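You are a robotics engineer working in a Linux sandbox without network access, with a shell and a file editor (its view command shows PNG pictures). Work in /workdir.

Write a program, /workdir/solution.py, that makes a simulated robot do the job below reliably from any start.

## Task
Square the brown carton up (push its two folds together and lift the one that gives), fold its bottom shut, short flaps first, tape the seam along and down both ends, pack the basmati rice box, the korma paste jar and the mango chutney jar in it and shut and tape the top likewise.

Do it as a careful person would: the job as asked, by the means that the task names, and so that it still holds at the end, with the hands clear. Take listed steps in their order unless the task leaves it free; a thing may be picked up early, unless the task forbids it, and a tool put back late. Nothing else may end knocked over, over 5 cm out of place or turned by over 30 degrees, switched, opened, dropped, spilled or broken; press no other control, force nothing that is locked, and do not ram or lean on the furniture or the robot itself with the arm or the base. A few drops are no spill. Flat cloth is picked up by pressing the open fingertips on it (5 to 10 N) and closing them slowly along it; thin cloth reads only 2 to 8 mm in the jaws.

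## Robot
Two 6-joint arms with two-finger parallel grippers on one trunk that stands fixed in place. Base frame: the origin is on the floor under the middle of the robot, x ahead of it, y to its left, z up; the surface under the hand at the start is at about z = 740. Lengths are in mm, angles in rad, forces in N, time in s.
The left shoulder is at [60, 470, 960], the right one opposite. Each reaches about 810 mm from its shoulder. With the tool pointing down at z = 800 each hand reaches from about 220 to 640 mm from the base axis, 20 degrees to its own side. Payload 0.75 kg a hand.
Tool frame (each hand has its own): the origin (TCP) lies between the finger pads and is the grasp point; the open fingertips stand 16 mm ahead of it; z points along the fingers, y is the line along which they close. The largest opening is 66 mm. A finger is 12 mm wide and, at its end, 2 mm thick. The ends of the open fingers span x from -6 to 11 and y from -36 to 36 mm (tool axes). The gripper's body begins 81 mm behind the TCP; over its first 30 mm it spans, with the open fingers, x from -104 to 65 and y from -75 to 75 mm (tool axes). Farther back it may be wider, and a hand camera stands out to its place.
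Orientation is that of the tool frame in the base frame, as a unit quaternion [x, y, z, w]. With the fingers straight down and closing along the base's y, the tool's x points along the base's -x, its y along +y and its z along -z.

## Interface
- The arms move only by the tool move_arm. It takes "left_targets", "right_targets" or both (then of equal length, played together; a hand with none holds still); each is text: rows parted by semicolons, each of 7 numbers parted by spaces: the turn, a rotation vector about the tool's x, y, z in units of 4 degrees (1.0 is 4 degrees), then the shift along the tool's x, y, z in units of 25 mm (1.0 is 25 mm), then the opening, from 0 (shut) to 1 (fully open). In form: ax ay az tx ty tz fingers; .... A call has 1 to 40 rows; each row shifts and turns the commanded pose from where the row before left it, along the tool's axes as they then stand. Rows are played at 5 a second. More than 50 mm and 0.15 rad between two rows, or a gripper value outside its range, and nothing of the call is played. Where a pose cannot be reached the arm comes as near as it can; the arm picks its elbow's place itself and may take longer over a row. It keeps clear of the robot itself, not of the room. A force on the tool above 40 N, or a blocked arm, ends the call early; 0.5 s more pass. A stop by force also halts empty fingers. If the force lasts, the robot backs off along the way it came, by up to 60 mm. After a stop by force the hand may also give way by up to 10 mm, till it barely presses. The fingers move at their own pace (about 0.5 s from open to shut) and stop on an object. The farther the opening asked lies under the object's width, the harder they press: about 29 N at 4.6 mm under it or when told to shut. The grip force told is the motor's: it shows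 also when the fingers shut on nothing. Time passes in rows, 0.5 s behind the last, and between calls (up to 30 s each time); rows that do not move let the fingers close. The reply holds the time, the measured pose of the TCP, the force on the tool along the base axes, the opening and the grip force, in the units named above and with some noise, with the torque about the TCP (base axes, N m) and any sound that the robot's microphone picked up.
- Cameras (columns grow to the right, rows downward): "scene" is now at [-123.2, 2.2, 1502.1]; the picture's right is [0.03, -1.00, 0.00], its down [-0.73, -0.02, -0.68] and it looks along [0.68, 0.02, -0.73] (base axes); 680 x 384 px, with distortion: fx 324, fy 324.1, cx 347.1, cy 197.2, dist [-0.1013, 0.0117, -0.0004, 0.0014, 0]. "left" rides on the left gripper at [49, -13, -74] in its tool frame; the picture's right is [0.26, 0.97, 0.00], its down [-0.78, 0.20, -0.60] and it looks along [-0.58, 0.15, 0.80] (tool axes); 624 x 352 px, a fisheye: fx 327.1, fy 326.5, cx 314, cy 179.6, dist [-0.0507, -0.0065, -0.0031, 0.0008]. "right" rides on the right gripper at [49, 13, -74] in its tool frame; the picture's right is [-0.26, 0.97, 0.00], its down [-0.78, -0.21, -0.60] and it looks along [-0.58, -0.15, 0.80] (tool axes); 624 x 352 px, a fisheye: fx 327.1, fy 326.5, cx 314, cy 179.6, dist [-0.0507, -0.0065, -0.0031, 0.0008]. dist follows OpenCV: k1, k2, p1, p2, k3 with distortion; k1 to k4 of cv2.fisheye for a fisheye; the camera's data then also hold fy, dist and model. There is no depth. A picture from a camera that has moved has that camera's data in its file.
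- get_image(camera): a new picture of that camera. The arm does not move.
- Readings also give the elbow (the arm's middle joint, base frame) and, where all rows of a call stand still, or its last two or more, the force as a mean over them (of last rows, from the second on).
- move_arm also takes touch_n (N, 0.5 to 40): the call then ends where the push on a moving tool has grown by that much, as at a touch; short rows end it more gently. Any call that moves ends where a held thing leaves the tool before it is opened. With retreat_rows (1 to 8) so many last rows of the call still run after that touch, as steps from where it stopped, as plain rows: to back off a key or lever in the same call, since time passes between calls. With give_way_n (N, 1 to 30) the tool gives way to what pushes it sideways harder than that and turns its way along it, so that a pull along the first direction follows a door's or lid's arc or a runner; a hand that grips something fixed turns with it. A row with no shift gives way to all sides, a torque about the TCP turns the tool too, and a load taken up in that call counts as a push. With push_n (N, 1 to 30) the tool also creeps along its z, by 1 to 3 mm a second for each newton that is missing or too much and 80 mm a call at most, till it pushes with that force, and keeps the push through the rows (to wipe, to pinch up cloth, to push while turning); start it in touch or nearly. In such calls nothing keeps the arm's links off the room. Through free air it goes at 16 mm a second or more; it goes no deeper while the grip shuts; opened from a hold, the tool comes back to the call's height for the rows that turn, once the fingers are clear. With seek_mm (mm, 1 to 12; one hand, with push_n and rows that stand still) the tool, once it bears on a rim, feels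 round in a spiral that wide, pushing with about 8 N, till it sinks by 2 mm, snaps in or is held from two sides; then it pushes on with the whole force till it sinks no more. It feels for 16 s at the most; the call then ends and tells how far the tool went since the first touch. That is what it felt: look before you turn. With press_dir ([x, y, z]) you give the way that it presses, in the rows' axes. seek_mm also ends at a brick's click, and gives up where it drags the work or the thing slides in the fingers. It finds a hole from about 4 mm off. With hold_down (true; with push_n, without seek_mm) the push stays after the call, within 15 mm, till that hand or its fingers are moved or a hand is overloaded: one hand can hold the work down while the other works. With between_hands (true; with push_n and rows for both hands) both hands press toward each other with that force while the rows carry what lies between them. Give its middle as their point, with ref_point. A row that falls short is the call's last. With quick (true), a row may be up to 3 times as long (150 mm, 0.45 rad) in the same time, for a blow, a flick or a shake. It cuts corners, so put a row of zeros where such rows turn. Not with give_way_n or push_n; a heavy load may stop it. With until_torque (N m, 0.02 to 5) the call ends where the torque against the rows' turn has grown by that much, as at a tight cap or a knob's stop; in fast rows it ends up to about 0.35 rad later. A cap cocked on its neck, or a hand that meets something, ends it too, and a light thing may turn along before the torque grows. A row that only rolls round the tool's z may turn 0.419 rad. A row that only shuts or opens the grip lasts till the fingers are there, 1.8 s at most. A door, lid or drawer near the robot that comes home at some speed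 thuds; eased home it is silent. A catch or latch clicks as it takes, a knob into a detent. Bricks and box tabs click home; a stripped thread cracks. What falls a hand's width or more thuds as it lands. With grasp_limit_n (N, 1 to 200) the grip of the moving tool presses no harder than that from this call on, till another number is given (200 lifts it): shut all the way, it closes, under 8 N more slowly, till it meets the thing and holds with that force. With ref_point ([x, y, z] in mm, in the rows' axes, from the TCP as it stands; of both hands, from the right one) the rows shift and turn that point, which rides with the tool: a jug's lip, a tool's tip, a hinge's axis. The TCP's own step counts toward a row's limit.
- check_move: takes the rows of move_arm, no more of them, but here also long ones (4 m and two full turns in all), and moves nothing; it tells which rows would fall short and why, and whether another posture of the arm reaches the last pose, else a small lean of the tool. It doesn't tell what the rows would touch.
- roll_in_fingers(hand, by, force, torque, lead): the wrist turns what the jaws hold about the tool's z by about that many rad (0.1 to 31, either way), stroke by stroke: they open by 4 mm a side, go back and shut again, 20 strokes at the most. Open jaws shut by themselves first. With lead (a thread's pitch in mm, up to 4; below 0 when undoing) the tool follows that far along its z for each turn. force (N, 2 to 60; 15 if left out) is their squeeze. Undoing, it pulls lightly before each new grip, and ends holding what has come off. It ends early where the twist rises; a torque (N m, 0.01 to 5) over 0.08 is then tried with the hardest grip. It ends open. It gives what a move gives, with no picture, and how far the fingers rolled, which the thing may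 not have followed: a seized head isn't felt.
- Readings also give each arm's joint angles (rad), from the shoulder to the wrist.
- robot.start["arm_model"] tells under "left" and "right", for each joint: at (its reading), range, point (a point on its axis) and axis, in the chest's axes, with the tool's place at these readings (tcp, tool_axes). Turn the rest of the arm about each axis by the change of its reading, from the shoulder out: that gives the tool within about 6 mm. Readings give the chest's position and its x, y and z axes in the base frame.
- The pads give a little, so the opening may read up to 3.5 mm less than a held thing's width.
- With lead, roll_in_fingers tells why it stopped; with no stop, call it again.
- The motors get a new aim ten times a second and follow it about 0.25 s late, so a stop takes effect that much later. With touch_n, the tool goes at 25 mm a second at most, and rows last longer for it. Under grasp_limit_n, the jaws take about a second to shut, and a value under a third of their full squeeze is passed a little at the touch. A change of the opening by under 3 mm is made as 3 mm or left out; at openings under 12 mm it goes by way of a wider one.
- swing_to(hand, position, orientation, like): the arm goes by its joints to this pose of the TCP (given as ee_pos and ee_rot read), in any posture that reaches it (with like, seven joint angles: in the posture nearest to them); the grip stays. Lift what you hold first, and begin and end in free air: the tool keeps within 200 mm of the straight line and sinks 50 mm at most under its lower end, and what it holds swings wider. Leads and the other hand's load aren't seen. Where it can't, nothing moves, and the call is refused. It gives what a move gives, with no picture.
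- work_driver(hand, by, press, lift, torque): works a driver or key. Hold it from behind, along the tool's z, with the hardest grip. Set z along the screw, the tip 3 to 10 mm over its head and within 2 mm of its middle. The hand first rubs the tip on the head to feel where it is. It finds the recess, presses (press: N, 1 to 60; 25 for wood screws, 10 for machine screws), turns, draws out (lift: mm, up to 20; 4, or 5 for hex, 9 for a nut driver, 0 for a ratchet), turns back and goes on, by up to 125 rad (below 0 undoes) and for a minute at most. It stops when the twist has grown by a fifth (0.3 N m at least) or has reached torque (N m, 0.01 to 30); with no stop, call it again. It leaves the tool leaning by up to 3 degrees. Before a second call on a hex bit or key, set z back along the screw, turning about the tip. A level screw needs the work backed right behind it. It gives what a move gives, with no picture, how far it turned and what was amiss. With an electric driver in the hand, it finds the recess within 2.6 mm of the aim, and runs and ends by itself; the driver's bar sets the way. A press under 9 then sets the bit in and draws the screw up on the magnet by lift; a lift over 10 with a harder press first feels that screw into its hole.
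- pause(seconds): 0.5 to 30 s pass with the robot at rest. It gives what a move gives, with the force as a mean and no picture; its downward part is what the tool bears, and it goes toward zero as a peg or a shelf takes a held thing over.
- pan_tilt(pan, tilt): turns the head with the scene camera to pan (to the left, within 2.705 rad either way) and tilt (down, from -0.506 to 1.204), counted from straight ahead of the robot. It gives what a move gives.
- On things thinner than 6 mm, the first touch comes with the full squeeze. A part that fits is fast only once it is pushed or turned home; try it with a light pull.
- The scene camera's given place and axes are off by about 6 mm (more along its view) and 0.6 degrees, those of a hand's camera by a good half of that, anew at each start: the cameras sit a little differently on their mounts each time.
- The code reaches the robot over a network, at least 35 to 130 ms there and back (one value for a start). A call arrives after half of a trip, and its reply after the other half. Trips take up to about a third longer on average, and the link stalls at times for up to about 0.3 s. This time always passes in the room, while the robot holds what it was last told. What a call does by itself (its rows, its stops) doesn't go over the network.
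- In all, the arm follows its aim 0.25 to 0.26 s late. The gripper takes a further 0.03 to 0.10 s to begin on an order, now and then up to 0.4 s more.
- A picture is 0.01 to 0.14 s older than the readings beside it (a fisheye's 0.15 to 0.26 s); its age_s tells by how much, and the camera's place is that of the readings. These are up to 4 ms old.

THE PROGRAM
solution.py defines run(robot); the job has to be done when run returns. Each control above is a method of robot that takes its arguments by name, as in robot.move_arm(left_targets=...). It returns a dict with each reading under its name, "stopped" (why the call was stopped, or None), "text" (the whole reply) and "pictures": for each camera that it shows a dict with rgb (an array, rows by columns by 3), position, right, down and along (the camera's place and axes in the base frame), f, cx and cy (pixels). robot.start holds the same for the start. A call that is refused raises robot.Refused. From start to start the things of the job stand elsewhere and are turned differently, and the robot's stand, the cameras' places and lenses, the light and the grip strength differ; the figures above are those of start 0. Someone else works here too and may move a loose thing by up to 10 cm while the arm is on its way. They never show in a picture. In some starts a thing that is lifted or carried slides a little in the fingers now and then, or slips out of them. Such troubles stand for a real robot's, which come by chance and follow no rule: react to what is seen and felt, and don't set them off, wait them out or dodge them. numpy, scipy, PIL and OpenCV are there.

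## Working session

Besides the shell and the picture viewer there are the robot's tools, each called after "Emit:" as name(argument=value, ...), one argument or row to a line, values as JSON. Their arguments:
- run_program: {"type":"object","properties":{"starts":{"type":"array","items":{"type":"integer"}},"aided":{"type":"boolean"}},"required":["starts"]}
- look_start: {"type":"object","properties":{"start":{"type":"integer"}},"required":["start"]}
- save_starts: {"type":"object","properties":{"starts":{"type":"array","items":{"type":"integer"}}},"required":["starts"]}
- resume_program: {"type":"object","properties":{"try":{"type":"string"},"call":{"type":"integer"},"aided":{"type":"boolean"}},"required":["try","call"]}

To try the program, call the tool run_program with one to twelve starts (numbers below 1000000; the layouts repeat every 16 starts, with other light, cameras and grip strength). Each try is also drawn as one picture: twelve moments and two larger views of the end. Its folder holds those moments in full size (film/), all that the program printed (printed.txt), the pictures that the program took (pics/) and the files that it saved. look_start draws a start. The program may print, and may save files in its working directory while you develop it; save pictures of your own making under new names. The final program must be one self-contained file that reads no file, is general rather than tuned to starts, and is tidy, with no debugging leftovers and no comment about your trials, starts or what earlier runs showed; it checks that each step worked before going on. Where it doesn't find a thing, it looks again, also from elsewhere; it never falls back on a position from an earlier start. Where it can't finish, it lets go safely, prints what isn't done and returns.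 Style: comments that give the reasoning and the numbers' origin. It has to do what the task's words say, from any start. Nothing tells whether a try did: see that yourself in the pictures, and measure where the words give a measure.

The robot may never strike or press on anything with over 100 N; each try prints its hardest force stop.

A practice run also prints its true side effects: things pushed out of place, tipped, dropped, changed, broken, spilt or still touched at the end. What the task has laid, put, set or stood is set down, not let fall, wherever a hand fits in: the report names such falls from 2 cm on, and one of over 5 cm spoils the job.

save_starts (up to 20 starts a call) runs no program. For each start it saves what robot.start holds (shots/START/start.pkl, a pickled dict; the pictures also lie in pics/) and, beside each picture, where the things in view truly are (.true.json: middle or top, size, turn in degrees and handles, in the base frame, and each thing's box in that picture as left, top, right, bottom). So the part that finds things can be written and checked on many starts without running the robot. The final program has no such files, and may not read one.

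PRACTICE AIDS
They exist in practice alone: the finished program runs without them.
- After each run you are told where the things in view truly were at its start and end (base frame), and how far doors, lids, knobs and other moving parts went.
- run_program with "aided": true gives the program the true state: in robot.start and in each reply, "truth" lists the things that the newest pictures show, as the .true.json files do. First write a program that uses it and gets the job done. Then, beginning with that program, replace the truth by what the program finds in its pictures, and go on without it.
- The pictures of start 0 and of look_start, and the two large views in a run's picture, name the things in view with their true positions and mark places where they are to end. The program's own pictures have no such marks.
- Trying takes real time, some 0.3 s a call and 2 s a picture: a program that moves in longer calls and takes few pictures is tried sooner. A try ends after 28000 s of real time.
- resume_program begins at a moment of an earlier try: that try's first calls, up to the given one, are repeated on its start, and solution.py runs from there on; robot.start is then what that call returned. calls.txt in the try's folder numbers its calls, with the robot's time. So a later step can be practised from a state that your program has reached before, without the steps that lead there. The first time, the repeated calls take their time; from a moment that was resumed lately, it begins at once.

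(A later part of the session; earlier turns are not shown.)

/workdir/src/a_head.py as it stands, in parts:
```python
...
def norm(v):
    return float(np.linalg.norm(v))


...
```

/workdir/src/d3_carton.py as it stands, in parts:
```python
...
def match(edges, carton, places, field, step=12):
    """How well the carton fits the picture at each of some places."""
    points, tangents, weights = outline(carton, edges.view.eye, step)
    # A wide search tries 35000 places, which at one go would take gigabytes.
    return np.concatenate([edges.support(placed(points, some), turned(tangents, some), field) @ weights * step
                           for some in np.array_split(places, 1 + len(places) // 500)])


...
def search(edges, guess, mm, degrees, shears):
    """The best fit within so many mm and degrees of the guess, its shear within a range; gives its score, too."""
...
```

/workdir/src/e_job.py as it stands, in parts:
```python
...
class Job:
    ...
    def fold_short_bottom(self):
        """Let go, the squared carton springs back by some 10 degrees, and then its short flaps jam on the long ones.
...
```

```bash
cd /workdir && sed -n 700,1045p src/e_job.py
```

```text
        arms.glide(both(lambda h, s: on_long_flap(h, frame, BOTTOM_UP, 50, up=30)), step=10)
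        arms.leave(HANDS, HINGE[BOTTOM_UP] + 105)

    def splay(self):
        """Bends the top flaps outward, short ones first, so that the gripper can reach down between them."""
        self.slide_home()
        arms = self.arms
        for pair, half, drop, most, lean, camera, flaps in (
                ("u", HALF_LONG, SHORT_DROP, 78, 14, -135, (-35, -35, *self.carton.flaps[6:])),
                ("w", HALF_SHORT, 0, 90, 18, 135, (-35, -35, -40, -40))):
            frame = self.look() if pair == "w" else self.carton.frame

            def way(*stages):
                return both(lambda h, s: [on_flap(h, frame, s * getattr(frame, pair), half, HINGE[UPRIGHT] - drop,
                                                  -angle, 54, lean, camera, gap=-gap) for angle, gap in stages])

            arms.come({h: poses[0] for h, poses in way((0, 30)).items()}, HINGE[UPRIGHT] + 120)
            self.expect(flaps=(90, 90, 90, 90, *flaps))
            arms.glide(way(*[(angle, 5) for angle in np.linspace(15, most, 5)]), step=7, rest=3)
            arms.glide(way((most - 25, 12), (40, 12), (15, 12)), step=10)
            arms.leave(HANDS, HINGE[UPRIGHT] + 120)

    def fold_top(self):
        arms, frame = self.arms, self.carton.frame
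        high = HINGE[UPRIGHT] + 120

        def short(hand, *stages, **more):
            aside = 22 * frame.w if hand == "left" else 0
            return [on_short_flap(hand, frame, UPRIGHT, *stage, aside=aside, **more) for stage in stages]

        arms.come({h: short(h, (-60, 83, 20), gap=0)[0] for h in HANDS}, high)
        self.confirm()
        self.expect(flaps=(90, 90, 90, 90, 90, 90, 50, 50))
        arms.glide({h: short(h, (-25, 64, 20), (-5, 64, 20), *self.FOLD_IN) for h in HANDS}, step=7, spin=4)
        self.catch_up(frame)
        arms.glide({h: short(h, *self.FOLD_DOWN) for h in HANDS}, step=7, spin=4)
        arms.glide({"left": short("left", *[(112, 52, 12)] * 4), "right": short("right", *self.CREASE)},
                   step=7, spin=4)
        self.let_crease_set()
        arms.glide({"right": short("right", *self.BACK_OUT)}, step=8, spin=4)
        for hand in ("right", "left"):
            arms.leave([hand], high)
            arms.come({hand: on_long_flap(hand, frame, UPRIGHT, -62, 86, gap=0)}, high)
            arms.glide({hand: [on_long_flap(hand, frame, UPRIGHT, a) for a in (-22, -5, 20, 45, 70, 90, 102)]},
                       step=7, rest=3)
        arms.glide(both(lambda h, s: on_long_flap(h, frame, UPRIGHT, 50, up=30)), step=10)
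        arms.leave(HANDS, high)

    # --- tape ----------------------------------------------------------------------------------

    @staticmethod
    def slant_of(gun):
        """How far left of the arm's line the gun points. Under 5 degrees, the forearm can't roll as a leaned grip needs."""
        return wrap(gun.psi - bearing(gun.at(HANDLE_U, -50, 0) - SHOULDER["right"]))

    def take_gun(self, gun, leaned=True):
        arms = self.arms
        axes = turn(Z, 180) @ DOWN @ turn(Y, GUN_LEAN + SAG) if leaned else DOWN
        slant = self.slant_of(gun)
        home = self.gun_home = self.gun_home or Frame(gun.c, gun.psi + np.clip(slant, 14, 55) - slant)
        self.gun_moved = True

        def grip_on(gun):
            return Pose(gun.at(HANDLE_U, -50, TABLE + 17.5 - TIP * axes[2, 2]), turn(Z, gun.psi) @ axes, 0.9)

        arms.swing({"right": grip_on(gun).shifted(200 * Z)})
        arms.glide({"right": grip_on(gun).shifted(60 * Z - (0 if leaned else 35) * gun.w)}, step=20, rest=1)
        back = grip_on(home).p - grip_on(gun).p, turn(Z, home.psi - gun.psi)
        gun = self.eyes.gun_under_hand(gun)
        grip = grip_on(gun)
        # One fingertip ends only 13 mm from the roll, so the hand comes down farther back.
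        arms.glide({"right": grip.shifted(45 * Z - 16 * gun.w)}, step=8, rest=1)
        arms.settle({"right": grip.p - 16 * gun.w})
        low = arms.aim["right"].shifted(-45 * Z)
        arms.glide({"right": [low, low.shifted(16 * gun.w)]}, step=10, rest=1)
        arms.grip({"right": 0})
        if not 17 < arms.width("right") < 27:
            raise Setback("the tape gun's handle is not in the jaws")
        self.gun_rest = Pose(arms.measured("right").p + back[0], back[1] @ grip.axes)
        self.roller = ROLLER
        arms.shift({"right": 200 * Z}, step=12)

    def put_gun_back(self):
        arms, rest = self.arms, self.gun_rest
        arms.swing({"right": rest.shifted(200 * Z)}, step=25, spin=6)
        arms.glide({"right": rest.shifted(30 * Z)}, step=12, rest=1)
        arms.settle({"right": rest.p})
        arms.set_down({"right": rest.p[2]})
        arms.grip({"right": 0.8})
        self.gun_rest = None
        arms.shift({"right": 150 * Z}, step=15)
        arms.put_at("right", HOME["right"])

    def tidy_gun(self):
        """The gun shifts in the jaws at work and may slip out of them: it is set right if it lies far off or awkwardly.

        Only from straight above does the hand reach a handle that points any way.
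        """
        gun = self.eyes.gun()
        handy = 8 < self.slant_of(gun) < 65
        if handy and gun.near(self.gun_home, 32, 18):
            self.gun_moved = False
        else:
            self.take_gun(gun, leaned=handy)
            self.put_gun_back()

    def gun_pose(self, frame, u, w, z, tilt):
        """The hand's pose for a place of the roller, the gun's nose tilted from straight down toward the left end."""
        nose = -Z * cos(tilt) + frame.u * sin(tilt)
        axes = tool_axes(frame.w, np.cross(frame.w, nose)) @ turn(Y, GUN_LEAN)
        return self.gun_in_reach(frame, Pose(frame.at(u, w, z) - axes @ self.roller, axes))

    def gun_in_reach(self, frame, pose):
        return within_reach("right", pose, frame.u, FULL_STRETCH - 4, self.roller)

    def roller_at(self, frame):
        pose = self.arms.measured("right")
        return frame.local(pose.p + pose.axes @ self.roller)

    def roll(self, frame, u=0, w=0, z=0, tilt=0, yaw=0, push=0, step=5, rest=0):
        """Shifts the roller and turns the gun about it; with push, pressing down with so many N all the way."""
        arms, aim = self.arms, self.arms.aim["right"]
        goal = aim.turned(aim.axes @ ROLLER_AXLE, tilt, self.roller).turned(Z, yaw, self.roller)
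        goal = self.gun_in_reach(frame, goal.shifted(u * frame.u + w * frame.w + z * Z))
        pressing = dict(push_n=push, press_dir=(-aim.axes[2]).tolist()) if push else {}
        arms.glide({"right": goal}, step=step, spin=3, rest=rest, **pressing)
        if push:
            # The robot has crept by an untold way; the push takes an aim some 8 mm under the hand.
            arms.aim["right"] = arms.aim["right"].shifted(Z * (arms.measured("right").p[2] - 8 - goal.p[2]))

    def roller_on_end(self, frame, end, push):
        """Pressed on an end wall (1: left, -1: right), the gun swings in the jaws.

        Gives the roller's true w and z, and how much farther the hand must aim to press with push N. The
        hand's lag behind its aim, less 4 mm for friction, is a surer gauge of that than the force's reading.
        """
        hand, aim = self.arms.measured("right").p, self.arms.aim["right"].p
        lag = end * frame.u @ (hand - aim) - 4
        u, w, z = self.roller_at(frame)
        lever = vec(u, w, z) - frame.local(hand)
        swung = np.clip(HALF_LONG + CARD + ROLLER_RADIUS - end * u, 0, max(0, 0.75 * lag))
        return w, z - end * swung * lever[0] / lever[2], frame.u @ overreach("right", hand, push * frame.u) - lag

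    def press_on_end(self, frame, end, push):
        gap = end * self.roller_at(frame)[0] - HALF_LONG - CARD - ROLLER_RADIUS
        for more in (gap, 3, 3):
            missing = self.roller_on_end(frame, end, push)[2]
            if missing > 2:
                self.roll(frame, u=-end * (missing + more), step=4)

    def roll_on_end(self, frame, end, push, height):
        """Rolls on to that height; tells whether tape was heard coming off the roll."""
        w, z, missing = self.roller_on_end(frame, end, push)
        if end * (z - height) <= 3:
            return False
        self.roll(frame, u=-end * min(4, missing), w=-0.3 * w, z=height - z, step=4)
        return self.arms.heard("rip")

    def tape_up_right_end(self, frame, top):
        """The gun lays tape only while its nose is less than 70 degrees from square to the card.

        As it swings in the jaws, it also twists and would bear on its side plate, so it is turned the other way.
        Tape that has stuck is heard ripping off the roll; till then, the roller begins again and presses harder.
        """
        arms = self.arms
        arms.swing({"right": self.gun_pose(frame, -175, -60, top + 20, 25)}, step=25, spin=6)
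        for push in (7, 9, 11):
            arms.glide({"right": self.gun_pose(frame, -175, 0, top - 5, 25)}, step=12, rest=1)
            self.roller = self.eyes.roller(self.roller, 20)
            self.roll(frame, *(vec(-145, 2, top - TAPE_DOWN + 16) - self.roller_at(frame)), tilt=13, yaw=-TWIST, step=8, rest=1)
            self.press_on_end(frame, -1, push)
            if any([self.roll_on_end(frame, -1, push, top - depth) for depth in (28, 16)]):
                break
        else:
            raise Setback("the tape does not stick to the right end")
        # Eased off first, or the arm would spring so far over the edge that the tape leaves a gap.
        for u, z, yaw in ((-102, 4, 0), (-95, 22, TWIST)):
            aim, (_, w, height) = arms.aim["right"], self.roller_at(frame)
            self.roll(frame, u - frame.local(aim.p + aim.axes @ self.roller)[0], -0.5 * max(0, w), top + z - height,
                      tilt=-14, yaw=yaw)
        # Tape spans the seam only if laid within 12 mm of it, and pressing down shifts the roller by 5 mm.
        self.roller = self.eyes.roller(self.roller, 4)
        miss = -4 - self.roller_at(frame)[1]
        if abs(miss) > 5:
            self.roll(frame, w=miss, rest=1)
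        self.roll(frame, z=-8, push=4, step=3, rest=6)

    def tape_along_top(self, frame, top, *stops):
        for stop in stops:
            u, w, _ = self.roller_at(frame)
            self.roll(frame, u=stop - u, w=np.clip(0.7 * (2 - w), -12, 12), push=3.5, step=6)
            if self.roller_at(frame)[2] < top:
                raise Setback("the roller sinks between the flaps")

    def tape_down_left_end(self, frame, top):
        """The gun is tilted in the air, so far that its blade clears the wall. Drawn off upward, it cuts the tape."""
        arms = self.arms
        self.roll(frame, z=25, rest=1)
        self.roll(frame, u=12, tilt=-39)
        self.roll(frame, u=12, tilt=-39, rest=1)
        for u, step in ((144, 8), (138, 5)):
            self.roll(frame, *(vec(u, 4, top - 6) - self.roller_at(frame)), step=step, rest=1)
        # At 7 N the carton, now held off its middle, would turn away.
        self.press_on_end(frame, 1, 5)
        for depth in (40, TAPE_DOWN, TAPE_DOWN):
            self.roll_on_end(frame, 1, 5, top - depth)
        self.roll(frame, u=15 + frame.u @ (arms.measured("right").p - arms.aim["right"].p), z=10, rest=1)
        arms.glide({"right": [arms.aim["right"].turned(frame.w, 12 * k).shifted(36 * k * Z - 2 * k * k * frame.w)
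                              for k in range(1, 5)]}, spin=3, rest=1)
        arms.put_at("right", arms.measured("right"))
        arms.glide({"right": [self.gun_pose(frame, 170, 0, top + 70, -10), self.gun_pose(frame, 60, -150, top + 80, 0)]},
                   step=18)

    def hold_seam(self, top):
        """The open left fingers press one long flap down each, and draw them together.

        The flaps' edges stand 37 mm apart and the fingertips only 68, so the hand's own camera centers them.
        """
        arms = self.arms

        def over(frame):
            return fingers_at("left", frame.at(72, 0, top + 75), frame.u, 30, 0, grip=1)

        arms.come({"left": over(self.carton.frame)}, top + 100)
        self.confirm()
        arms.settle({"left": over(self.eyes.carton_under_hand("left", self.carton)).p})
        arms.shift({"left": -82 * Z}, step=8, rest=1)
        arms.grip({"left": 44 / OPENING})
        if arms.width("left") > 50:
            raise Setback("a flap stands between the left fingers")

    def tape(self):
        """One strip, from the right end to the left one, while the left hand holds the flaps and the carton down."""
        self.slide_home()
        arms, gun, top = self.arms, self.eyes.gun(), HINGE[self.carton.stance] + 2
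        self.hold_seam(top)
        self.expect(flaps=SHUT[self.carton.stance])
        frame = self.eyes.carton_by_hands(self.expected).frame
        self.take_gun(gun)
        self.tape_up_right_end(frame, top)
        self.tape_along_top(frame, top, -45, 15)
        # The tape now holds the flaps, and the left hand moves out of the roller's way.
        arms.shift({"left": 45 * Z}, step=12)
        beside = fingers_at("left", frame.at(45, 52, top + 35), frame.w, 45, 0, grip=1)
        arms.glide({"left": beside}, step=12, spin=5, rest=1)
        arms.settle({"left": beside.p})
        arms.shift({"left": -47 * Z}, step=8, rest=1)
        frame = self.eyes.carton_by_hands(self.expected).frame
        self.roller = self.eyes.roller(self.roller, 4)
        self.tape_along_top(frame, top, 60, 104)
        self.tape_down_left_end(frame, top)
        arms.leave(["left"], top + 100)
        self.put_gun_back()

    def note_tape(self):
        self.carton = self.expected = self.carton._replace(flaps=SHUT[self.carton.stance])
        self.taped.append(self.carton.stance)
        self.tries["tape"] = self.tries["tidy_gun"] = 0

    def taping_step(self):
        """The strip is good if it covers the seam and runs 36 mm, a third of the wall, or more down both ends."""
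        seam, *ends = self.eyes.tape_on(self.carton)
        return self.note_tape if seam > 0.95 and min(ends) >= 36 else self.tape

    # --- turning over --------------------------------------------------------------------------

    def take_by_the_ends(self, w, z):
        """Squeezes the end walls between two fingertips, 17 mm of overreach giving about 10 N.

        Gives a function that moves the fingertips through stages of frame, w, z and gap from the walls.
        """
        arms, frame = self.arms, self.carton.frame

        def poses(frame, w, z, gap=-17):
            return both(lambda h, s: fingers_at(h, frame.at(s * (HALF_LONG + CARD + gap), w, z),
                                                frame.u if s > 0 else -unit(frame.u + 0.5 * frame.w),
                                                35, -90 if s > 0 else 180))

        hover = poses(frame, w, z, 22)
        arms.come(hover, HINGE[self.carton.stance] + 100)
        arms.settle({h: pose.p for h, pose in hover.items()}, weights=(1, 1, 1), within=7)
        self.confirm()
        offset = {h: arms.aim[h].p - hover[h].p for h in HANDS}

        def through(*stages, **options):
            ways = [poses(*stage) for stage in stages]
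            arms.glide({h: [way[h].shifted(offset[h]) for way in ways] for h in HANDS}, **options)

        through((frame, w, z), step=5, rest=2)
        return through

    def slide_home(self, mm=14, degrees=4):
        """Slides the carton back to its place when the work has pushed it so far off."""
        for _ in range(3):
            frame = self.carton.frame
            if frame.near(WORK, mm, degrees):
                return
            z = HINGE[self.carton.stance] - 22
            through = self.take_by_the_ends(0, z)
            self.expect(frame=WORK)
            through((WORK, 4, z), step=6, spin=2, rest=1)
            through((WORK, 4, z, 25), step=7)
            self.arms.leave(HANDS, HINGE[self.carton.stance] + 100)
            self.look()

    def tip_over(self):
        frame, w, z = self.carton.frame, -60, TABLE + 113
        through = self.take_by_the_ends(w, z)
        self.expect(stance=ON_SIDE, frame=Frame(WORK.at(0, 35, 0), WORK.psi))
        through(*[(frame, w + dw, z + dz) for dw, dz in ((2, 15), (7, 30), (20, 50), (45, 72), (75, 85))], step=5, rest=2)
        through((WORK, 10, TABLE + 105 - w), (WORK, 10, TABLE + 78 - w), step=7, spin=2, rest=1)
        through((WORK, 10, TABLE + 80 - w, 25), step=8)
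        self.arms.leave(HANDS, TABLE + 230)

    def set_upright(self):
        arms, frame = self.arms, self.carton.frame

        def pose(frame, w, z, pitch):
            p, axes, _ = pinching(frame, frame.at(0, w, z), pitch, -22)
            return within_reach("right", Pose(p, axes @ turn(Z, 180)), axes[:, 1])

        before = pose(frame, -HALF_WALL - 105, 912, 40).gripping(1)
        arms.swing({"right": pose(frame, -HALF_WALL - 110, 1000, 45).gripping(1)})
        arms.glide({"right": before}, step=20, rest=1)
        arms.settle({"right": before.p}, weights=(1, 1, 1))
        self.confirm()
        self.expect(stance=UPRIGHT, frame=WORK)
        arms.shift({"right": 48 * frame.w - 12 * Z}, step=10, rest=1)
        arms.grip({"right": 0})
        if arms.width("right") < 1.5:
            raise Setback("the top flap is not in the jaws")
        arms.glide({"right": [pose(frame, -HALF_WALL - 50, 950, 58), pose(frame, -HALF_WALL - 15, 1005, 80),
                              pose(WORK, -36, 1015, 88)]}, step=10, spin=4, rest=2)
        arms.glide({"right": [pose(WORK, w, z, pitch) for w, z, pitch in
                              ((-26, 980, 88), (23, 960, 86), (60, 930, 82), (77, 903, 77))]}, step=8, rest=1)
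        arms.let_go({"right": 0.6})
        arms.leave(["right"], TABLE + 220)


def run(robot):
    job = Job(robot)
    try:
        job.work()
    except Exception as reason:     # whatever it is, the hands must not be left holding anything
        job.stand_back()
        print(f"Stopped: {reason}. Not done: {', '.join(job.to_do())}.")
```

```bash
cd /workdir && grep -n -i "gun" runs/157_start111/printed.txt | cut -c1-200 | head -40; ls runs/157_start111
```

```text
calls.txt
film
film.png
log.txt
p
pics
printed.txt
solution.py
state
```

```bash
cd /workdir && grep -n -i " gun" runs/157_start111/log.txt | cut -c1-200 | head -40; W=200 ./sl 113 9 9 157
```

```text
105:      tape gun score 0.69
106:   [106] gun 0.1s: [ 550.5 -598.3] 10 err [ 2.5 -1.3] -0
125:      tape gun score 0.70
126:   [119] gun 0.1s: [ 549.  -596.1] 7 err [1.  0.9] -3
147:      tape gun score 0.69
148:   [134] gun 0.1s: [ 549.  -596.1] 7 err [1.  0.9] -3
235:      tape gun score 0.70
236:   [209] gun 0.1s: [ 551.3 -599.1] 10 err [ 3.3 -2.1] 0
247:   [220] gun_under_hand 0.3s: [ 563.8 -597.3] 10 err [15.8 -0.3] 0
305:      tape gun score 0.70
306:   [274] gun 0.1s: [ 553.5 -595.6] 10 err [ 3.5 -1.6] 0
494:      tape gun score 0.70
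495:   [429] gun 0.1s: [ 552.  -594.1] 8 err [ 2.  -0.1] -2
506:   [440] gun_under_hand 0.3s: [ 565.9 -594.3] 10 err [15.9 -0.3] 0
569:      tape gun score 0.69
570:   [496] gun 0.1s: [ 554.4 -600.9] 11 err [1.4 0.1] -3
== 9 fold_short_bottom @175 t=296 real 388
 [177] l [283 153 1021] e[-4 4 -7] F[-6 7 -3] w52.2 | r [274 -246 1023] e[-2 -4 -5] F[-4 -4 -2] w52.6 | (343,-49) 0 lw=41
 [178] l [348 60 1020] e[-2 1 -8] F[-10 13 -6] w52.2 | r [350 -164 1021] e[-2 -3 -7] F[-8 -8 -5] w52.6 | (343,-49) 0 lw=41
 [179] carton_by_hands 0.9s: bottom up [351.4 -50.6] psi 0.2 sh 42 flaps [0 0 0 0 0 0 0 0] | err [-2.1 8.2] 0.0 true sh 41 [0 0 0 -1 -1 0 2 0] tilt 0
 [180] l [349 59 975] e[-1 0 -8] F[3 -6 3] w52.2 | r [351 -163 981] e[0 -1 -2] F[2 1 4] w52.6 | (343,-49) 0 lw=41
 [181] l [349 60 974] e[-1 1 -9] F[1 -1 3] w2.2 | r [352 -163 981] e[1 -2 -2] F[1 0 3] w2.5 | (343,-49) 1 lw=41
 [182] l [338 52 992] e[-14 -8 -9] F[-3 -1 0] w2.5 | r [356 -165 995] e[4 -5 -6] F[1 0 0] w2.9 | (340,-57) 4 t1 lw=135
 [183] l [300 45 984] e[-1 -1 -17] F[9 -15 3] w2.2 | r [406 -147 993] e[-3 -1 -8] F[-9 -7 -4] w2.5 | (347,-53) 28 t1 lbf=3 lw=117
 [184] l [264 9 974] e[-1 1 -2] F[5 -8 12] w2.5 | r [452 -110 980] e[1 -1 -3] F[8 8 13] w2.5 | (352,-51) 57 ftf=9 lw=93
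 [185] carton_by_hands 0.6s: bottom up [352.4 -51.9] psi 57.8 sh 88 flaps [0 0 0 0 0 0 0 0] | err [-0.6 -0.4] 0.5 true sh 93 [1 0 0 -1 -1 0 9 0] tilt 0
 [186] l [265 9 974] e[-6 -1 2] F[1 -4 16] w2.5 | r [452 -109 980] e[8 -9 -3] F[8 4 12] w2.5 | (352,-51) 57 ftf=8 lbf=2 lw=93
 [187] r [396 -70 965] e[8 -10 -7] F[-10 -13 -2] w50.8 | (352,-52) 57 ftf=9 lbf=2 lw=92 rbf=62
 [188] r [397 -65 953] e[7 -6 -3] F[6 3 7] w47.9 | (352,-52) 57 ftf=9 lbf=2 lw=92 rbf=74
 [189] l [264 9 968] e[0 1 -4] F[0 -2 4] w39.2 | r [396 -64 953] e[0 0 -3] F[-1 0 3] w47.5 | (351,-52) 57 ftf=2 lw=92 rbf=74
 [190] l [264 9 1028] e[0 1 -9] F[-7 16 -6] w39.2 | (351,-52) 57 ftf=2 lw=92 rbf=74
 [191] l [179 139 1030] e[1 0 -7] F[2 -10 3] | (351,-52) 57 ftf=2 lw=92 rbf=74
 [192] l [212 36 988] e[-2 1 -4] F[-1 -1 5] | (351,-52) 57 ftf=2 lw=92 rbf=74
 [193] l [297 -10 958] e[-4 3 -9] F[-6 12 -1] | (392,-83) 56 lbf=4 lw=85 rbf=44
 [194] l [301 -21 920] e[-2 -1 -4] F[1 -2 5] | r [398 -74 928] e[-4 9 7] F[8 12 14] | (403,-96) 55 t2 btf=-4 ftf=5 lbf=4 lw=87 rbf=44
 [195] l [265 -4 910] e[12 -10 27] F[5 -10 28] | r [433 -84 914] e[-20 33 31] F[-14 -5 25] | (398,-108) 49 bbf=-6 btf=-5 ftf=5 lbf=-9 lw=88 rbf=44
 [197] l [293 -11 931] e[-1 3 -25] F[1 -1 -6] | r [408 -92 946] e[-3 -3 -10] F[-10 -9 -3] | (407,-110) 50 lw=88 rbf=44
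 [198] l [248 82 1026] e[2 -2 -11] F[5 -10 3] | r [337 -169 1026] e[0 1 -11] F[10 7 3] | (407,-110) 50 lw=88 rbf=44
 [199] l [302 470 1056] e[56 385 19] F[7 0 2] | 
 [200] r [302 -469 1056] e[-34 -300 19] F[7 -1 2] | 
-- @200
 carton score 487.45
 [201] carton 7.0s: bottom up [409.2 -110.8] psi 50.4 sh 86 flaps [4 44 0 0 0 0 0 0] | err [-1.8 0.4] 0.3 true sh 88 [1 44 0 1 -1 0 1 -1] tilt 0
```

View /workdir/runs/157_start111/film.png

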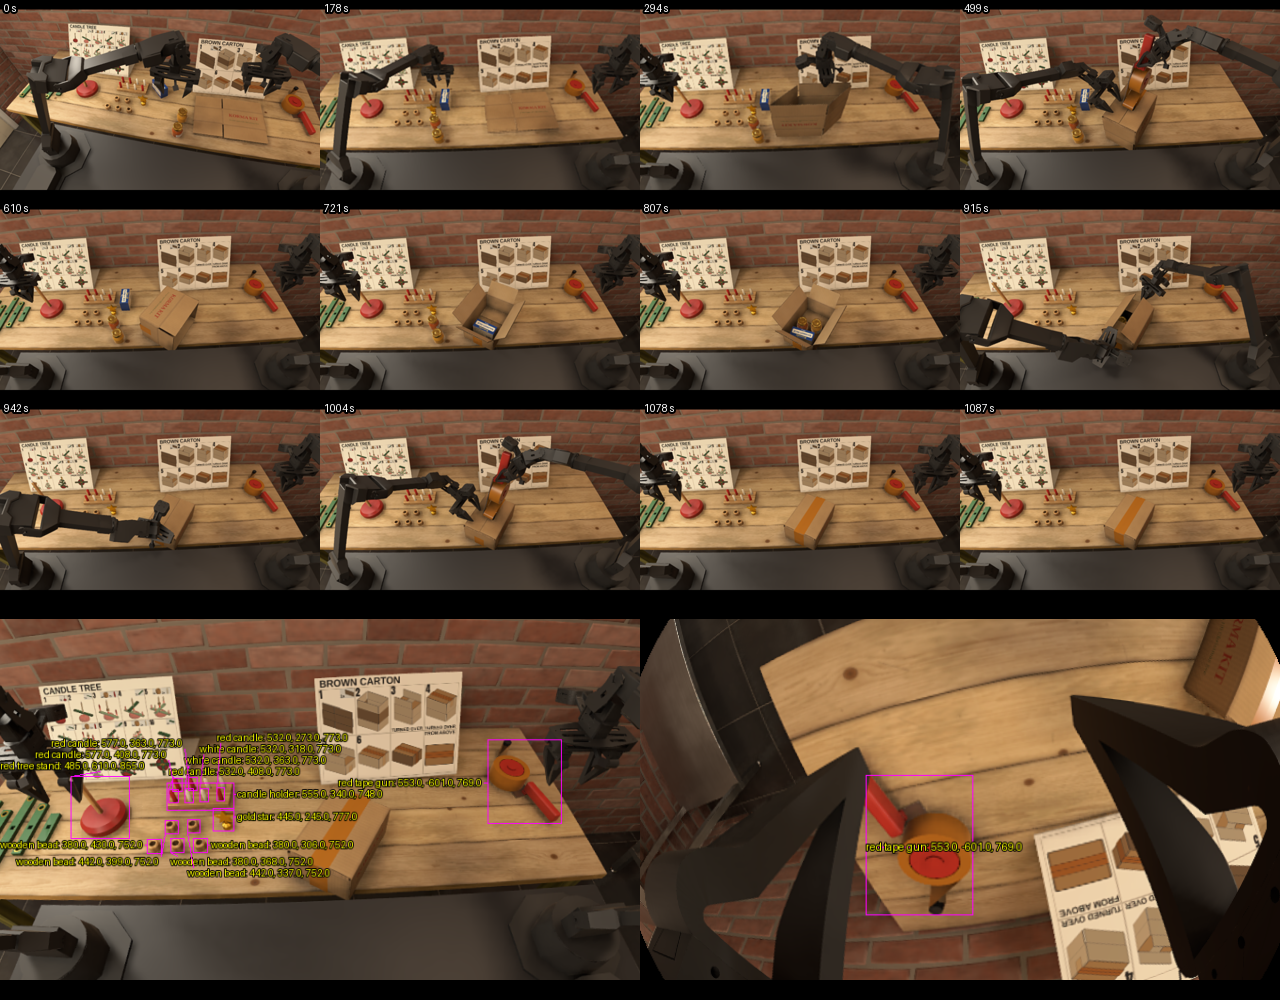

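```bash
cd /workdir && cat > work/lf.py <<'E'
import re,glob,sys,numpy as np
N=int(sys.argv[1]); out=[]
for f in sorted(glob.glob('runs/*/log.txt')):
    r=f.split('/')[1]
    if int(r.split('_')[0])<N: continue
    t=open(f).read()
    m=re.search(r'== \d+ fold_short_bottom.*?(?=\n-- @|\Z)',t,re.S)
    if not m: continue
    L=[l for l in m.group(0).split('\n') if re.match(r'\s+\[\d+\] [lr] ',l)]
    idx=[i for i,l in enumerate(L) if re.match(r'\s+\[\d+\] l ',l) and '| r [' not in l]
    if len(idx)<4: continue
    a,b=L[idx[2]],L[idx[3]]
    def pos(l):
        m=re.search(r'\((-?\d+),(-?\d+)\)',l); return np.array([int(m[1]),int(m[2])]) if m else np.array([np.nan]*2)
    g=lambda k,l:(re.search(k+r'=(-?\d+)',l) or [0,0])[1]
    out.append((np.linalg.norm(pos(b)-pos(a)),r,g('lw',a),g('rbf',a),g('lbf',b),g('rbf',b),g('lw',b)))
out.sort(reverse=True)
print(len(out))
for o in out[:14]: print('%.0f'%o[0],*o[1:])
E
python3 work/lf.py 135
```

```text
61
51 157_start113 92 74 4 44 85
12 157_start107 93 68 50 70 87
11 155_start100 93 66 51 67 87
11 154_start96 90 73 45 74 87
10 157_start114 91 70 47 71 87
10 157_start109 92 72 50 72 87
10 155_start77 93 70 50 71 87
10 154_start97 92 72 51 73 87
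10 157_start110 91 72 51 72 87
10 155_start103 93 73 48 74 87
10 155_start101 90 68 57 69 87
9 157_start115 91 72 51 73 87
9 157_start112 92 70 52 70 87
9 157_start105 92 75 50 75 87
```

```bash
cd /workdir && cat > work/slips.py <<'E'
import re,glob,sys
N=int(sys.argv[1]); n=0
for f in sorted(glob.glob('runs/*/log.txt'),key=lambda f:int(f.split('/')[1].split('_')[0])):
    r=f.split('/')[1]
    if int(r.split('_')[0])<N: continue
    t=open(f).read(); n+=1
    for m in re.finditer(r'!! \[(\d+)\] stopped in row (\d+) \(left hand\): the held thing left.*?:: (.*)',t):
        if 'put' not in m[3]: continue
        pre=t[:m.start()]
        g=re.findall(r'good_under_hand \S+ (\w)',pre)
        pos=re.search(r'\[%s\] l (\[[^\]]*\])'%m[1],t)
        end=re.search(r'!! END.*',t)
        print(r,g[-1:] ,m[3].split('<')[-1].split(':')[0],pos and pos[1],'lost' if 'nowhere' in t[m.start():] else '', end[0][:60] if end else 'ok')
print(n)
E
python3 work/slips.py 100
```

```text
127_start41 ['r']  pack [407 299 862]  !! END [966] GiveUp('too many tries at tape') :: count:1124 
127_start50 ['k']  make_room [316 187 858]  ok
127_start44 ['m']  make_room [456   5 860] lost !! END [140] GiveUp('patience') :: count:2011
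130_start43 ['r']  make_room [506  94 855]  !! END [205] GiveUp('too many tries at make room') :: count:
131_start49 ['r']  make_room [551 123 872]  ok
131_start43 ['k']  make_room [384  29 858]  !! END [263] GiveUp('patience') :: count:2130
131_start47 ['r']  pack [523 182 967] lost !! END [353] GiveUp('patience') :: count:2130
136_start62 ['m']  make_room [617 140 884] lost !! END [412] GiveUp('patience') :: count:2167
136_start62 ['r']  pack [499 172 856] lost !! END [412] GiveUp('patience') :: count:2167
148_start79 ['m']  make_room [306  38 891]  ok
148_start70 ['k']  make_room [604 105 830]  !! END [160] GiveUp('patience') :: count:2292
157_start104 ['m']  make_room [307  93 894] lost !! END [106] GiveUp('patience') :: count:2378
157_start112 ['r']  pack [287 225 884]  ok
222
```

```bash
cd /workdir && cp -r src bak/src158 && ./bld final && wc -l solution.py
```

```text
2246 solution.py
```

Emit:
run_program(
  starts=[116,117,118,119,120,121,122,123,124,125,126,127],
)

```text
start 116: the program ran to its end; ended at 1008 s after 466 calls; force stops 0; side effects: none; picture: runs/158_start116/film.png
truly, at the start (base frame, mm): brown carton middle [416.0, -123.0, 742.0], turned -95.0 degrees; basmati rice box middle [576.0, 154.0, 773.0], turned -12.0 degrees; brown carton inside top [372.0, -120.0, 818.0], turned -95.0 degrees; korma paste jar middle [304.0, 58.0, 773.0], turned 22.0 degrees; mango chutney jar middle [403.0, 205.0, 773.0], turned -109.0 degrees; lid middle [304.0, 58.0, 802.0], turned 22.0 degrees; lid middle [403.0, 205.0, 802.0], turned -109.0 degrees; brown carton left bottom flap middle [335.0, -81.0, 748.0], turned to 0.0 degrees (shut 90.0, open 0.0); gold star middle [395.0, 345.0, 777.0], turned -90.0 degrees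; brown carton left wall middle [419.0, -89.0, 748.0], turned to 2.0 degrees (shut 90.0, open 0.0); brown carton front bottom flap middle [328.0, -116.0, 742.0], turned to 0.0 degrees (shut 90.0, open 0.0); brown carton back bottom flap middle [314.0, -265.0, 751.0], turned to 0.0 degrees (shut 90.0, open 0.0); brown carton left top flap middle [504.0, -96.0, 748.0], turned to 0.0 degrees (shut 90.0, open 0.0); red candle middle [482.0, 373.0, 773.0], turned 90.0 degrees; wooden bead middle [330.0, 406.0, 752.0], turned 90.0 degrees; brown carton back wall middle [403.0, -273.0, 751.0], turned to 178.0 degrees (shut 90.0, open 0.0)
truly, at the end (base frame, mm): brown carton middle [398.0, 12.0, 792.0], turned -32.0 degrees; wooden bead middle [330.0, 468.0, 752.0], turned 90.0 degrees; wooden bead middle [330.0, 406.0, 752.0], turned 90.0 degrees; wooden bead middle [330.0, 530.0, 752.0], turned 90.0 degrees; red tape gun middle [409.0, -517.0, 769.0], turned 11.0 degrees; wooden bead middle [392.0, 437.0, 752.0], turned 90.0 degrees; wooden bead middle [392.0, 499.0, 752.0], turned 90.0 degrees; gold star middle [395.0, 345.0, 777.0], turned -90.0 degrees; white candle middle [482.0, 463.0, 773.0], turned 90.0 degrees; red candle middle [482.0, 508.0, 773.0], turned 90.0 degrees; white candle middle [482.0, 418.0, 773.0], turned 90.0 degrees; red candle middle [482.0, 373.0, 773.0], turned 90.0 degrees; red candle middle [527.0, 463.0, 773.0], turned 90.0 degrees; red candle middle [527.0, 508.0, 773.0], turned 90.0 degrees; white candle middle [527.0, 418.0, 773.0], turned 90.0 degrees; candle holder middle [505.0, 440.0, 748.0], turned -90.0 degrees
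truly, parts that move: brown carton left bottom flap turns from 90 (shut) to 0 (open) degrees: 0 at the start, 0 to 150.2 on the way, 90 at the end; brown carton left wall turns from 90 (shut) to 0 (open) degrees: 2 at the start, 2 to 135 on the way, 89.8 at the end; brown carton front bottom flap turns from 90 (shut) to 0 (open) degrees: 0 at the start, -1 to 90.6 on the way, 90 at the end; brown carton back bottom flap turns from 90 (shut) to 0 (open) degrees: 0 at the start, -2.8 to 90.6 on the way, 90 at the end; brown carton left top flap turns from 90 (shut) to 0 (open) degrees: 0 at the start, -76.2 to 108.9 on the way, 90 at the end; brown carton back wall turns from 90 (shut) to 0 (open) degrees: 178 at the start, 45 to 178 on the way, 90.2 at the end; brown carton front top flap turns from 90 (shut) to 0 (open) degrees: 0 at the start, -74.5 to 90.3 on the way, 90.3 at the end; brown carton back top flap turns from 90 (shut) to 0 (open) degrees: 0 at the start, -79.9 to 91 on the way, 90.2 at the end

start 117: the program ran to its end; ended at 1119 s after 530 calls; force stops 0; side effects: none; picture: runs/158_start117/film.png
truly, at the start (base frame, mm): brown carton middle [477.0, -84.0, 742.0], turned -108.0 degrees; basmati rice box middle [664.0, 201.0, 773.0], turned -175.0 degrees; brown carton inside top [435.0, -70.0, 818.0], turned -108.0 degrees; korma paste jar middle [383.0, 107.0, 773.0], turned -79.0 degrees; mango chutney jar middle [548.0, 132.0, 773.0], turned 138.0 degrees; brown carton back bottom flap middle [347.0, -200.0, 751.0], turned to 0.0 degrees (shut 90.0, open 0.0); brown carton back wall middle [432.0, -227.0, 751.0], turned to 178.0 degrees (shut 90.0, open 0.0); brown carton front bottom flap middle [393.0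, -57.0, 742.0], turned to 0.0 degrees (shut 90.0, open 0.0); brown carton left bottom flap middle [407.0, -25.0, 748.0], turned to 0.0 degrees (shut 90.0, open 0.0); brown carton left wall middle [488.0, -50.0, 748.0], turned to 2.0 degrees (shut 90.0, open 0.0); brown carton back top flap middle [517.0, -253.0, 751.0], turned to 0.0 degrees (shut 90.0, open 0.0); brown carton front top flap middle [562.0, -111.0, 742.0], turned to 0.0 degrees (shut 90.0, open 0.0); brown carton left top flap middle [569.0, -76.0, 748.0], turned to 0.0 degrees (shut 90.0, open 0.0); lid middle [383.0, 107.0, 802.0], turned -79.0 degrees; red tree stand middle [535.0, 710.0, 855.0], turned -90.0 degrees; wooden bead middle [430.0, 530.0, 752.0], turned 90.0 degrees
truly, at the end (base frame, mm): brown carton middle [392.0, 11.0, 792.0], turned -33.0 degrees; wooden bead middle [430.0, 468.0, 752.0], turned 90.0 degrees; wooden bead middle [430.0, 406.0, 752.0], turned 90.0 degrees; wooden bead middle [430.0, 530.0, 752.0], turned 90.0 degrees; wooden bead middle [492.0, 437.0, 752.0], turned 90.0 degrees; wooden bead middle [492.0, 499.0, 752.0], turned 90.0 degrees; gold star middle [495.0, 345.0, 777.0], turned -90.0 degrees; red tape gun middle [506.0, -504.0, 769.0], turned 20.0 degrees; white candle middle [582.0, 463.0, 773.0], turned 90.0 degrees; red candle middle [582.0, 508.0, 773.0], turned 90.0 degrees; white candle middle [582.0, 418.0, 773.0], turned 90.0 degrees; red candle middle [582.0, 373.0, 773.0], turned 90.0 degrees; red candle middle [627.0, 463.0, 773.0], turned 90.0 degrees; candle holder middle [605.0, 440.0, 748.0], turned -90.0 degrees; red candle middle [627.0, 508.0, 773.0], turned 90.0 degrees; white candle middle [627.0, 418.0, 773.0], turned 90.0 degrees
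truly, parts that move: brown carton back bottom flap turns from 90 (shut) to 0 (open) degrees: 0 at the start, -4.6 to 90.3 on the way, 90 at the end; brown carton back wall turns from 90 (shut) to 0 (open) degrees: 178 at the start, 45 to 178 on the way, 92.6 at the end; brown carton front bottom flap turns from 90 (shut) to 0 (open) degrees: 0 at the start, -3.8 to 90.3 on the way, 90 at the end; brown carton left bottom flap turns from 90 (shut) to 0 (open) degrees: 0 at the start, 0 to 149.8 on the way, 89.8 at the end; brown carton left wall turns from 90 (shut) to 0 (open) degrees: 2 at the start, 2 to 135 on the way, 87.4 at the end; brown carton back top flap turns from 90 (shut) to 0 (open) degrees: 0 at the start, -79.3 to 90.4 on the way, 90.2 at the end; brown carton front top flap turns from 90 (shut) to 0 (open) degrees: 0 at the start, -74.9 to 90.3 on the way, 90.3 at the end; brown carton left top flap turns from 90 (shut) to 0 (open) degrees: 0 at the start, -74.9 to 111 on the way, 90 at the end
pack: the rice box is not under the hand

start 118: the program ran to its end; ended at 1014 s after 443 calls; force stops 0; side effects: none; picture: runs/158_start118/film.png
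truly, at the start (base frame, mm): basmati rice box middle [490.0, -28.0, 773.0], turned -100.0 degrees; brown carton inside top [400.0, -205.0, 818.0], turned -90.0 degrees; korma paste jar middle [604.0, 99.0, 773.0], turned 142.0 degrees; mango chutney jar middle [493.0, 167.0, 773.0], turned 62.0 degrees; red tree stand middle [485.0, 610.0, 855.0], turned -90.0 degrees; brown carton left bottom flap middle [360.0, -170.0, 748.0], turned to 0.0 degrees (shut 90.0, open 0.0); brown carton front bottom flap middle [356.0, -205.0, 742.0], turned to 0.0 degrees (shut 90.0, open 0.0); brown carton left wall middle [445.0, -170.0, 748.0], turned to 2.0 degrees (shut 90.0, open 0.0); wooden bead middle [380.0, 430.0, 752.0], turned 90.0 degrees; brown carton back bottom flap middle [356.0, -355.0, 751.0], turned to 0.0 degrees (shut 90.0, open 0.0); brown carton back wall middle [445.0, -355.0, 751.0], turned to 178.0 degrees (shut 90.0, open 0.0); brown carton left top flap middle [530.0, -170.0, 748.0], turned to 0.0 degrees (shut 90.0, open 0.0); brown carton front top flap middle [534.0, -205.0, 742.0], turned to 0.0 degrees (shut 90.0, open 0.0); wooden bead middle [442.0, 399.0, 752.0], turned 90.0 degrees; brown carton back top flap middle [534.0, -355.0, 751.0], turned to 0.0 degrees (shut 90.0, open 0.0); red candle middle [532.0, 408.0, 773.0], turned 90.0 degrees
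truly, at the end (base frame, mm): brown carton middle [384.0, 23.0, 792.0], turned -29.0 degrees; wooden bead middle [380.0, 430.0, 752.0], turned 90.0 degrees; wooden bead middle [380.0, 368.0, 752.0], turned 90.0 degrees; wooden bead middle [442.0, 399.0, 752.0], turned 90.0 degrees; wooden bead middle [380.0, 306.0, 752.0], turned 90.0 degrees; wooden bead middle [442.0, 337.0, 752.0], turned 90.0 degrees; red candle middle [532.0, 408.0, 773.0], turned 90.0 degrees; red tape gun middle [464.0, -618.0, 769.0], turned 15.0 degrees; red tree stand middle [485.0, 610.0, 855.0], turned -90.0 degrees; white candle middle [532.0, 363.0, 773.0], turned 90.0 degrees; gold star middle [445.0, 245.0, 777.0], turned -90.0 degrees; white candle middle [532.0, 318.0, 773.0], turned 90.0 degrees; red candle middle [577.0, 408.0, 773.0], turned 90.0 degrees; red candle middle [577.0, 363.0, 773.0], turned 90.0 degrees; red candle middle [532.0, 273.0, 773.0], turned 90.0 degrees; candle holder middle [555.0, 340.0, 748.0], turned -90.0 degrees
truly, parts that move: brown carton left bottom flap turns from 90 (shut) to 0 (open) degrees: 0 at the start, 0 to 150.5 on the way, 89.7 at the end; brown carton front bottom flap turns from 90 (shut) to 0 (open) degrees: 0 at the start, 0 to 90.5 on the way, 90 at the end; brown carton left wall turns from 90 (shut) to 0 (open) degrees: 2 at the start, 2 to 135 on the way, 89.4 at the end; brown carton back bottom flap turns from 90 (shut) to 0 (open) degrees: 0 at the start, -2.6 to 90.6 on the way, 90 at the end; brown carton back wall turns from 90 (shut) to 0 (open) degrees: 178 at the start, 45 to 178 on the way, 90.6 at the end; brown carton left top flap turns from 90 (shut) to 0 (open) degrees: 0 at the start, -73.7 to 110.1 on the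 way, 90 at the end; brown carton front top flap turns from 90 (shut) to 0 (open) degrees: 0 at the start, -79.6 to 90.4 on the way, 90.3 at the end; brown carton back top flap turns from 90 (shut) to 0 (open) degrees: 0 at the start, -77.2 to 90.8 on the way, 90.2 at the end
tape: stopped in row 14 (right hand): the held thing left the tool; the commanded pose is now the measured one

start 119: the program ran to its end; ended at 1172 s after 573 calls; force stops 0; side effects: none; picture: runs/158_start119/film.png
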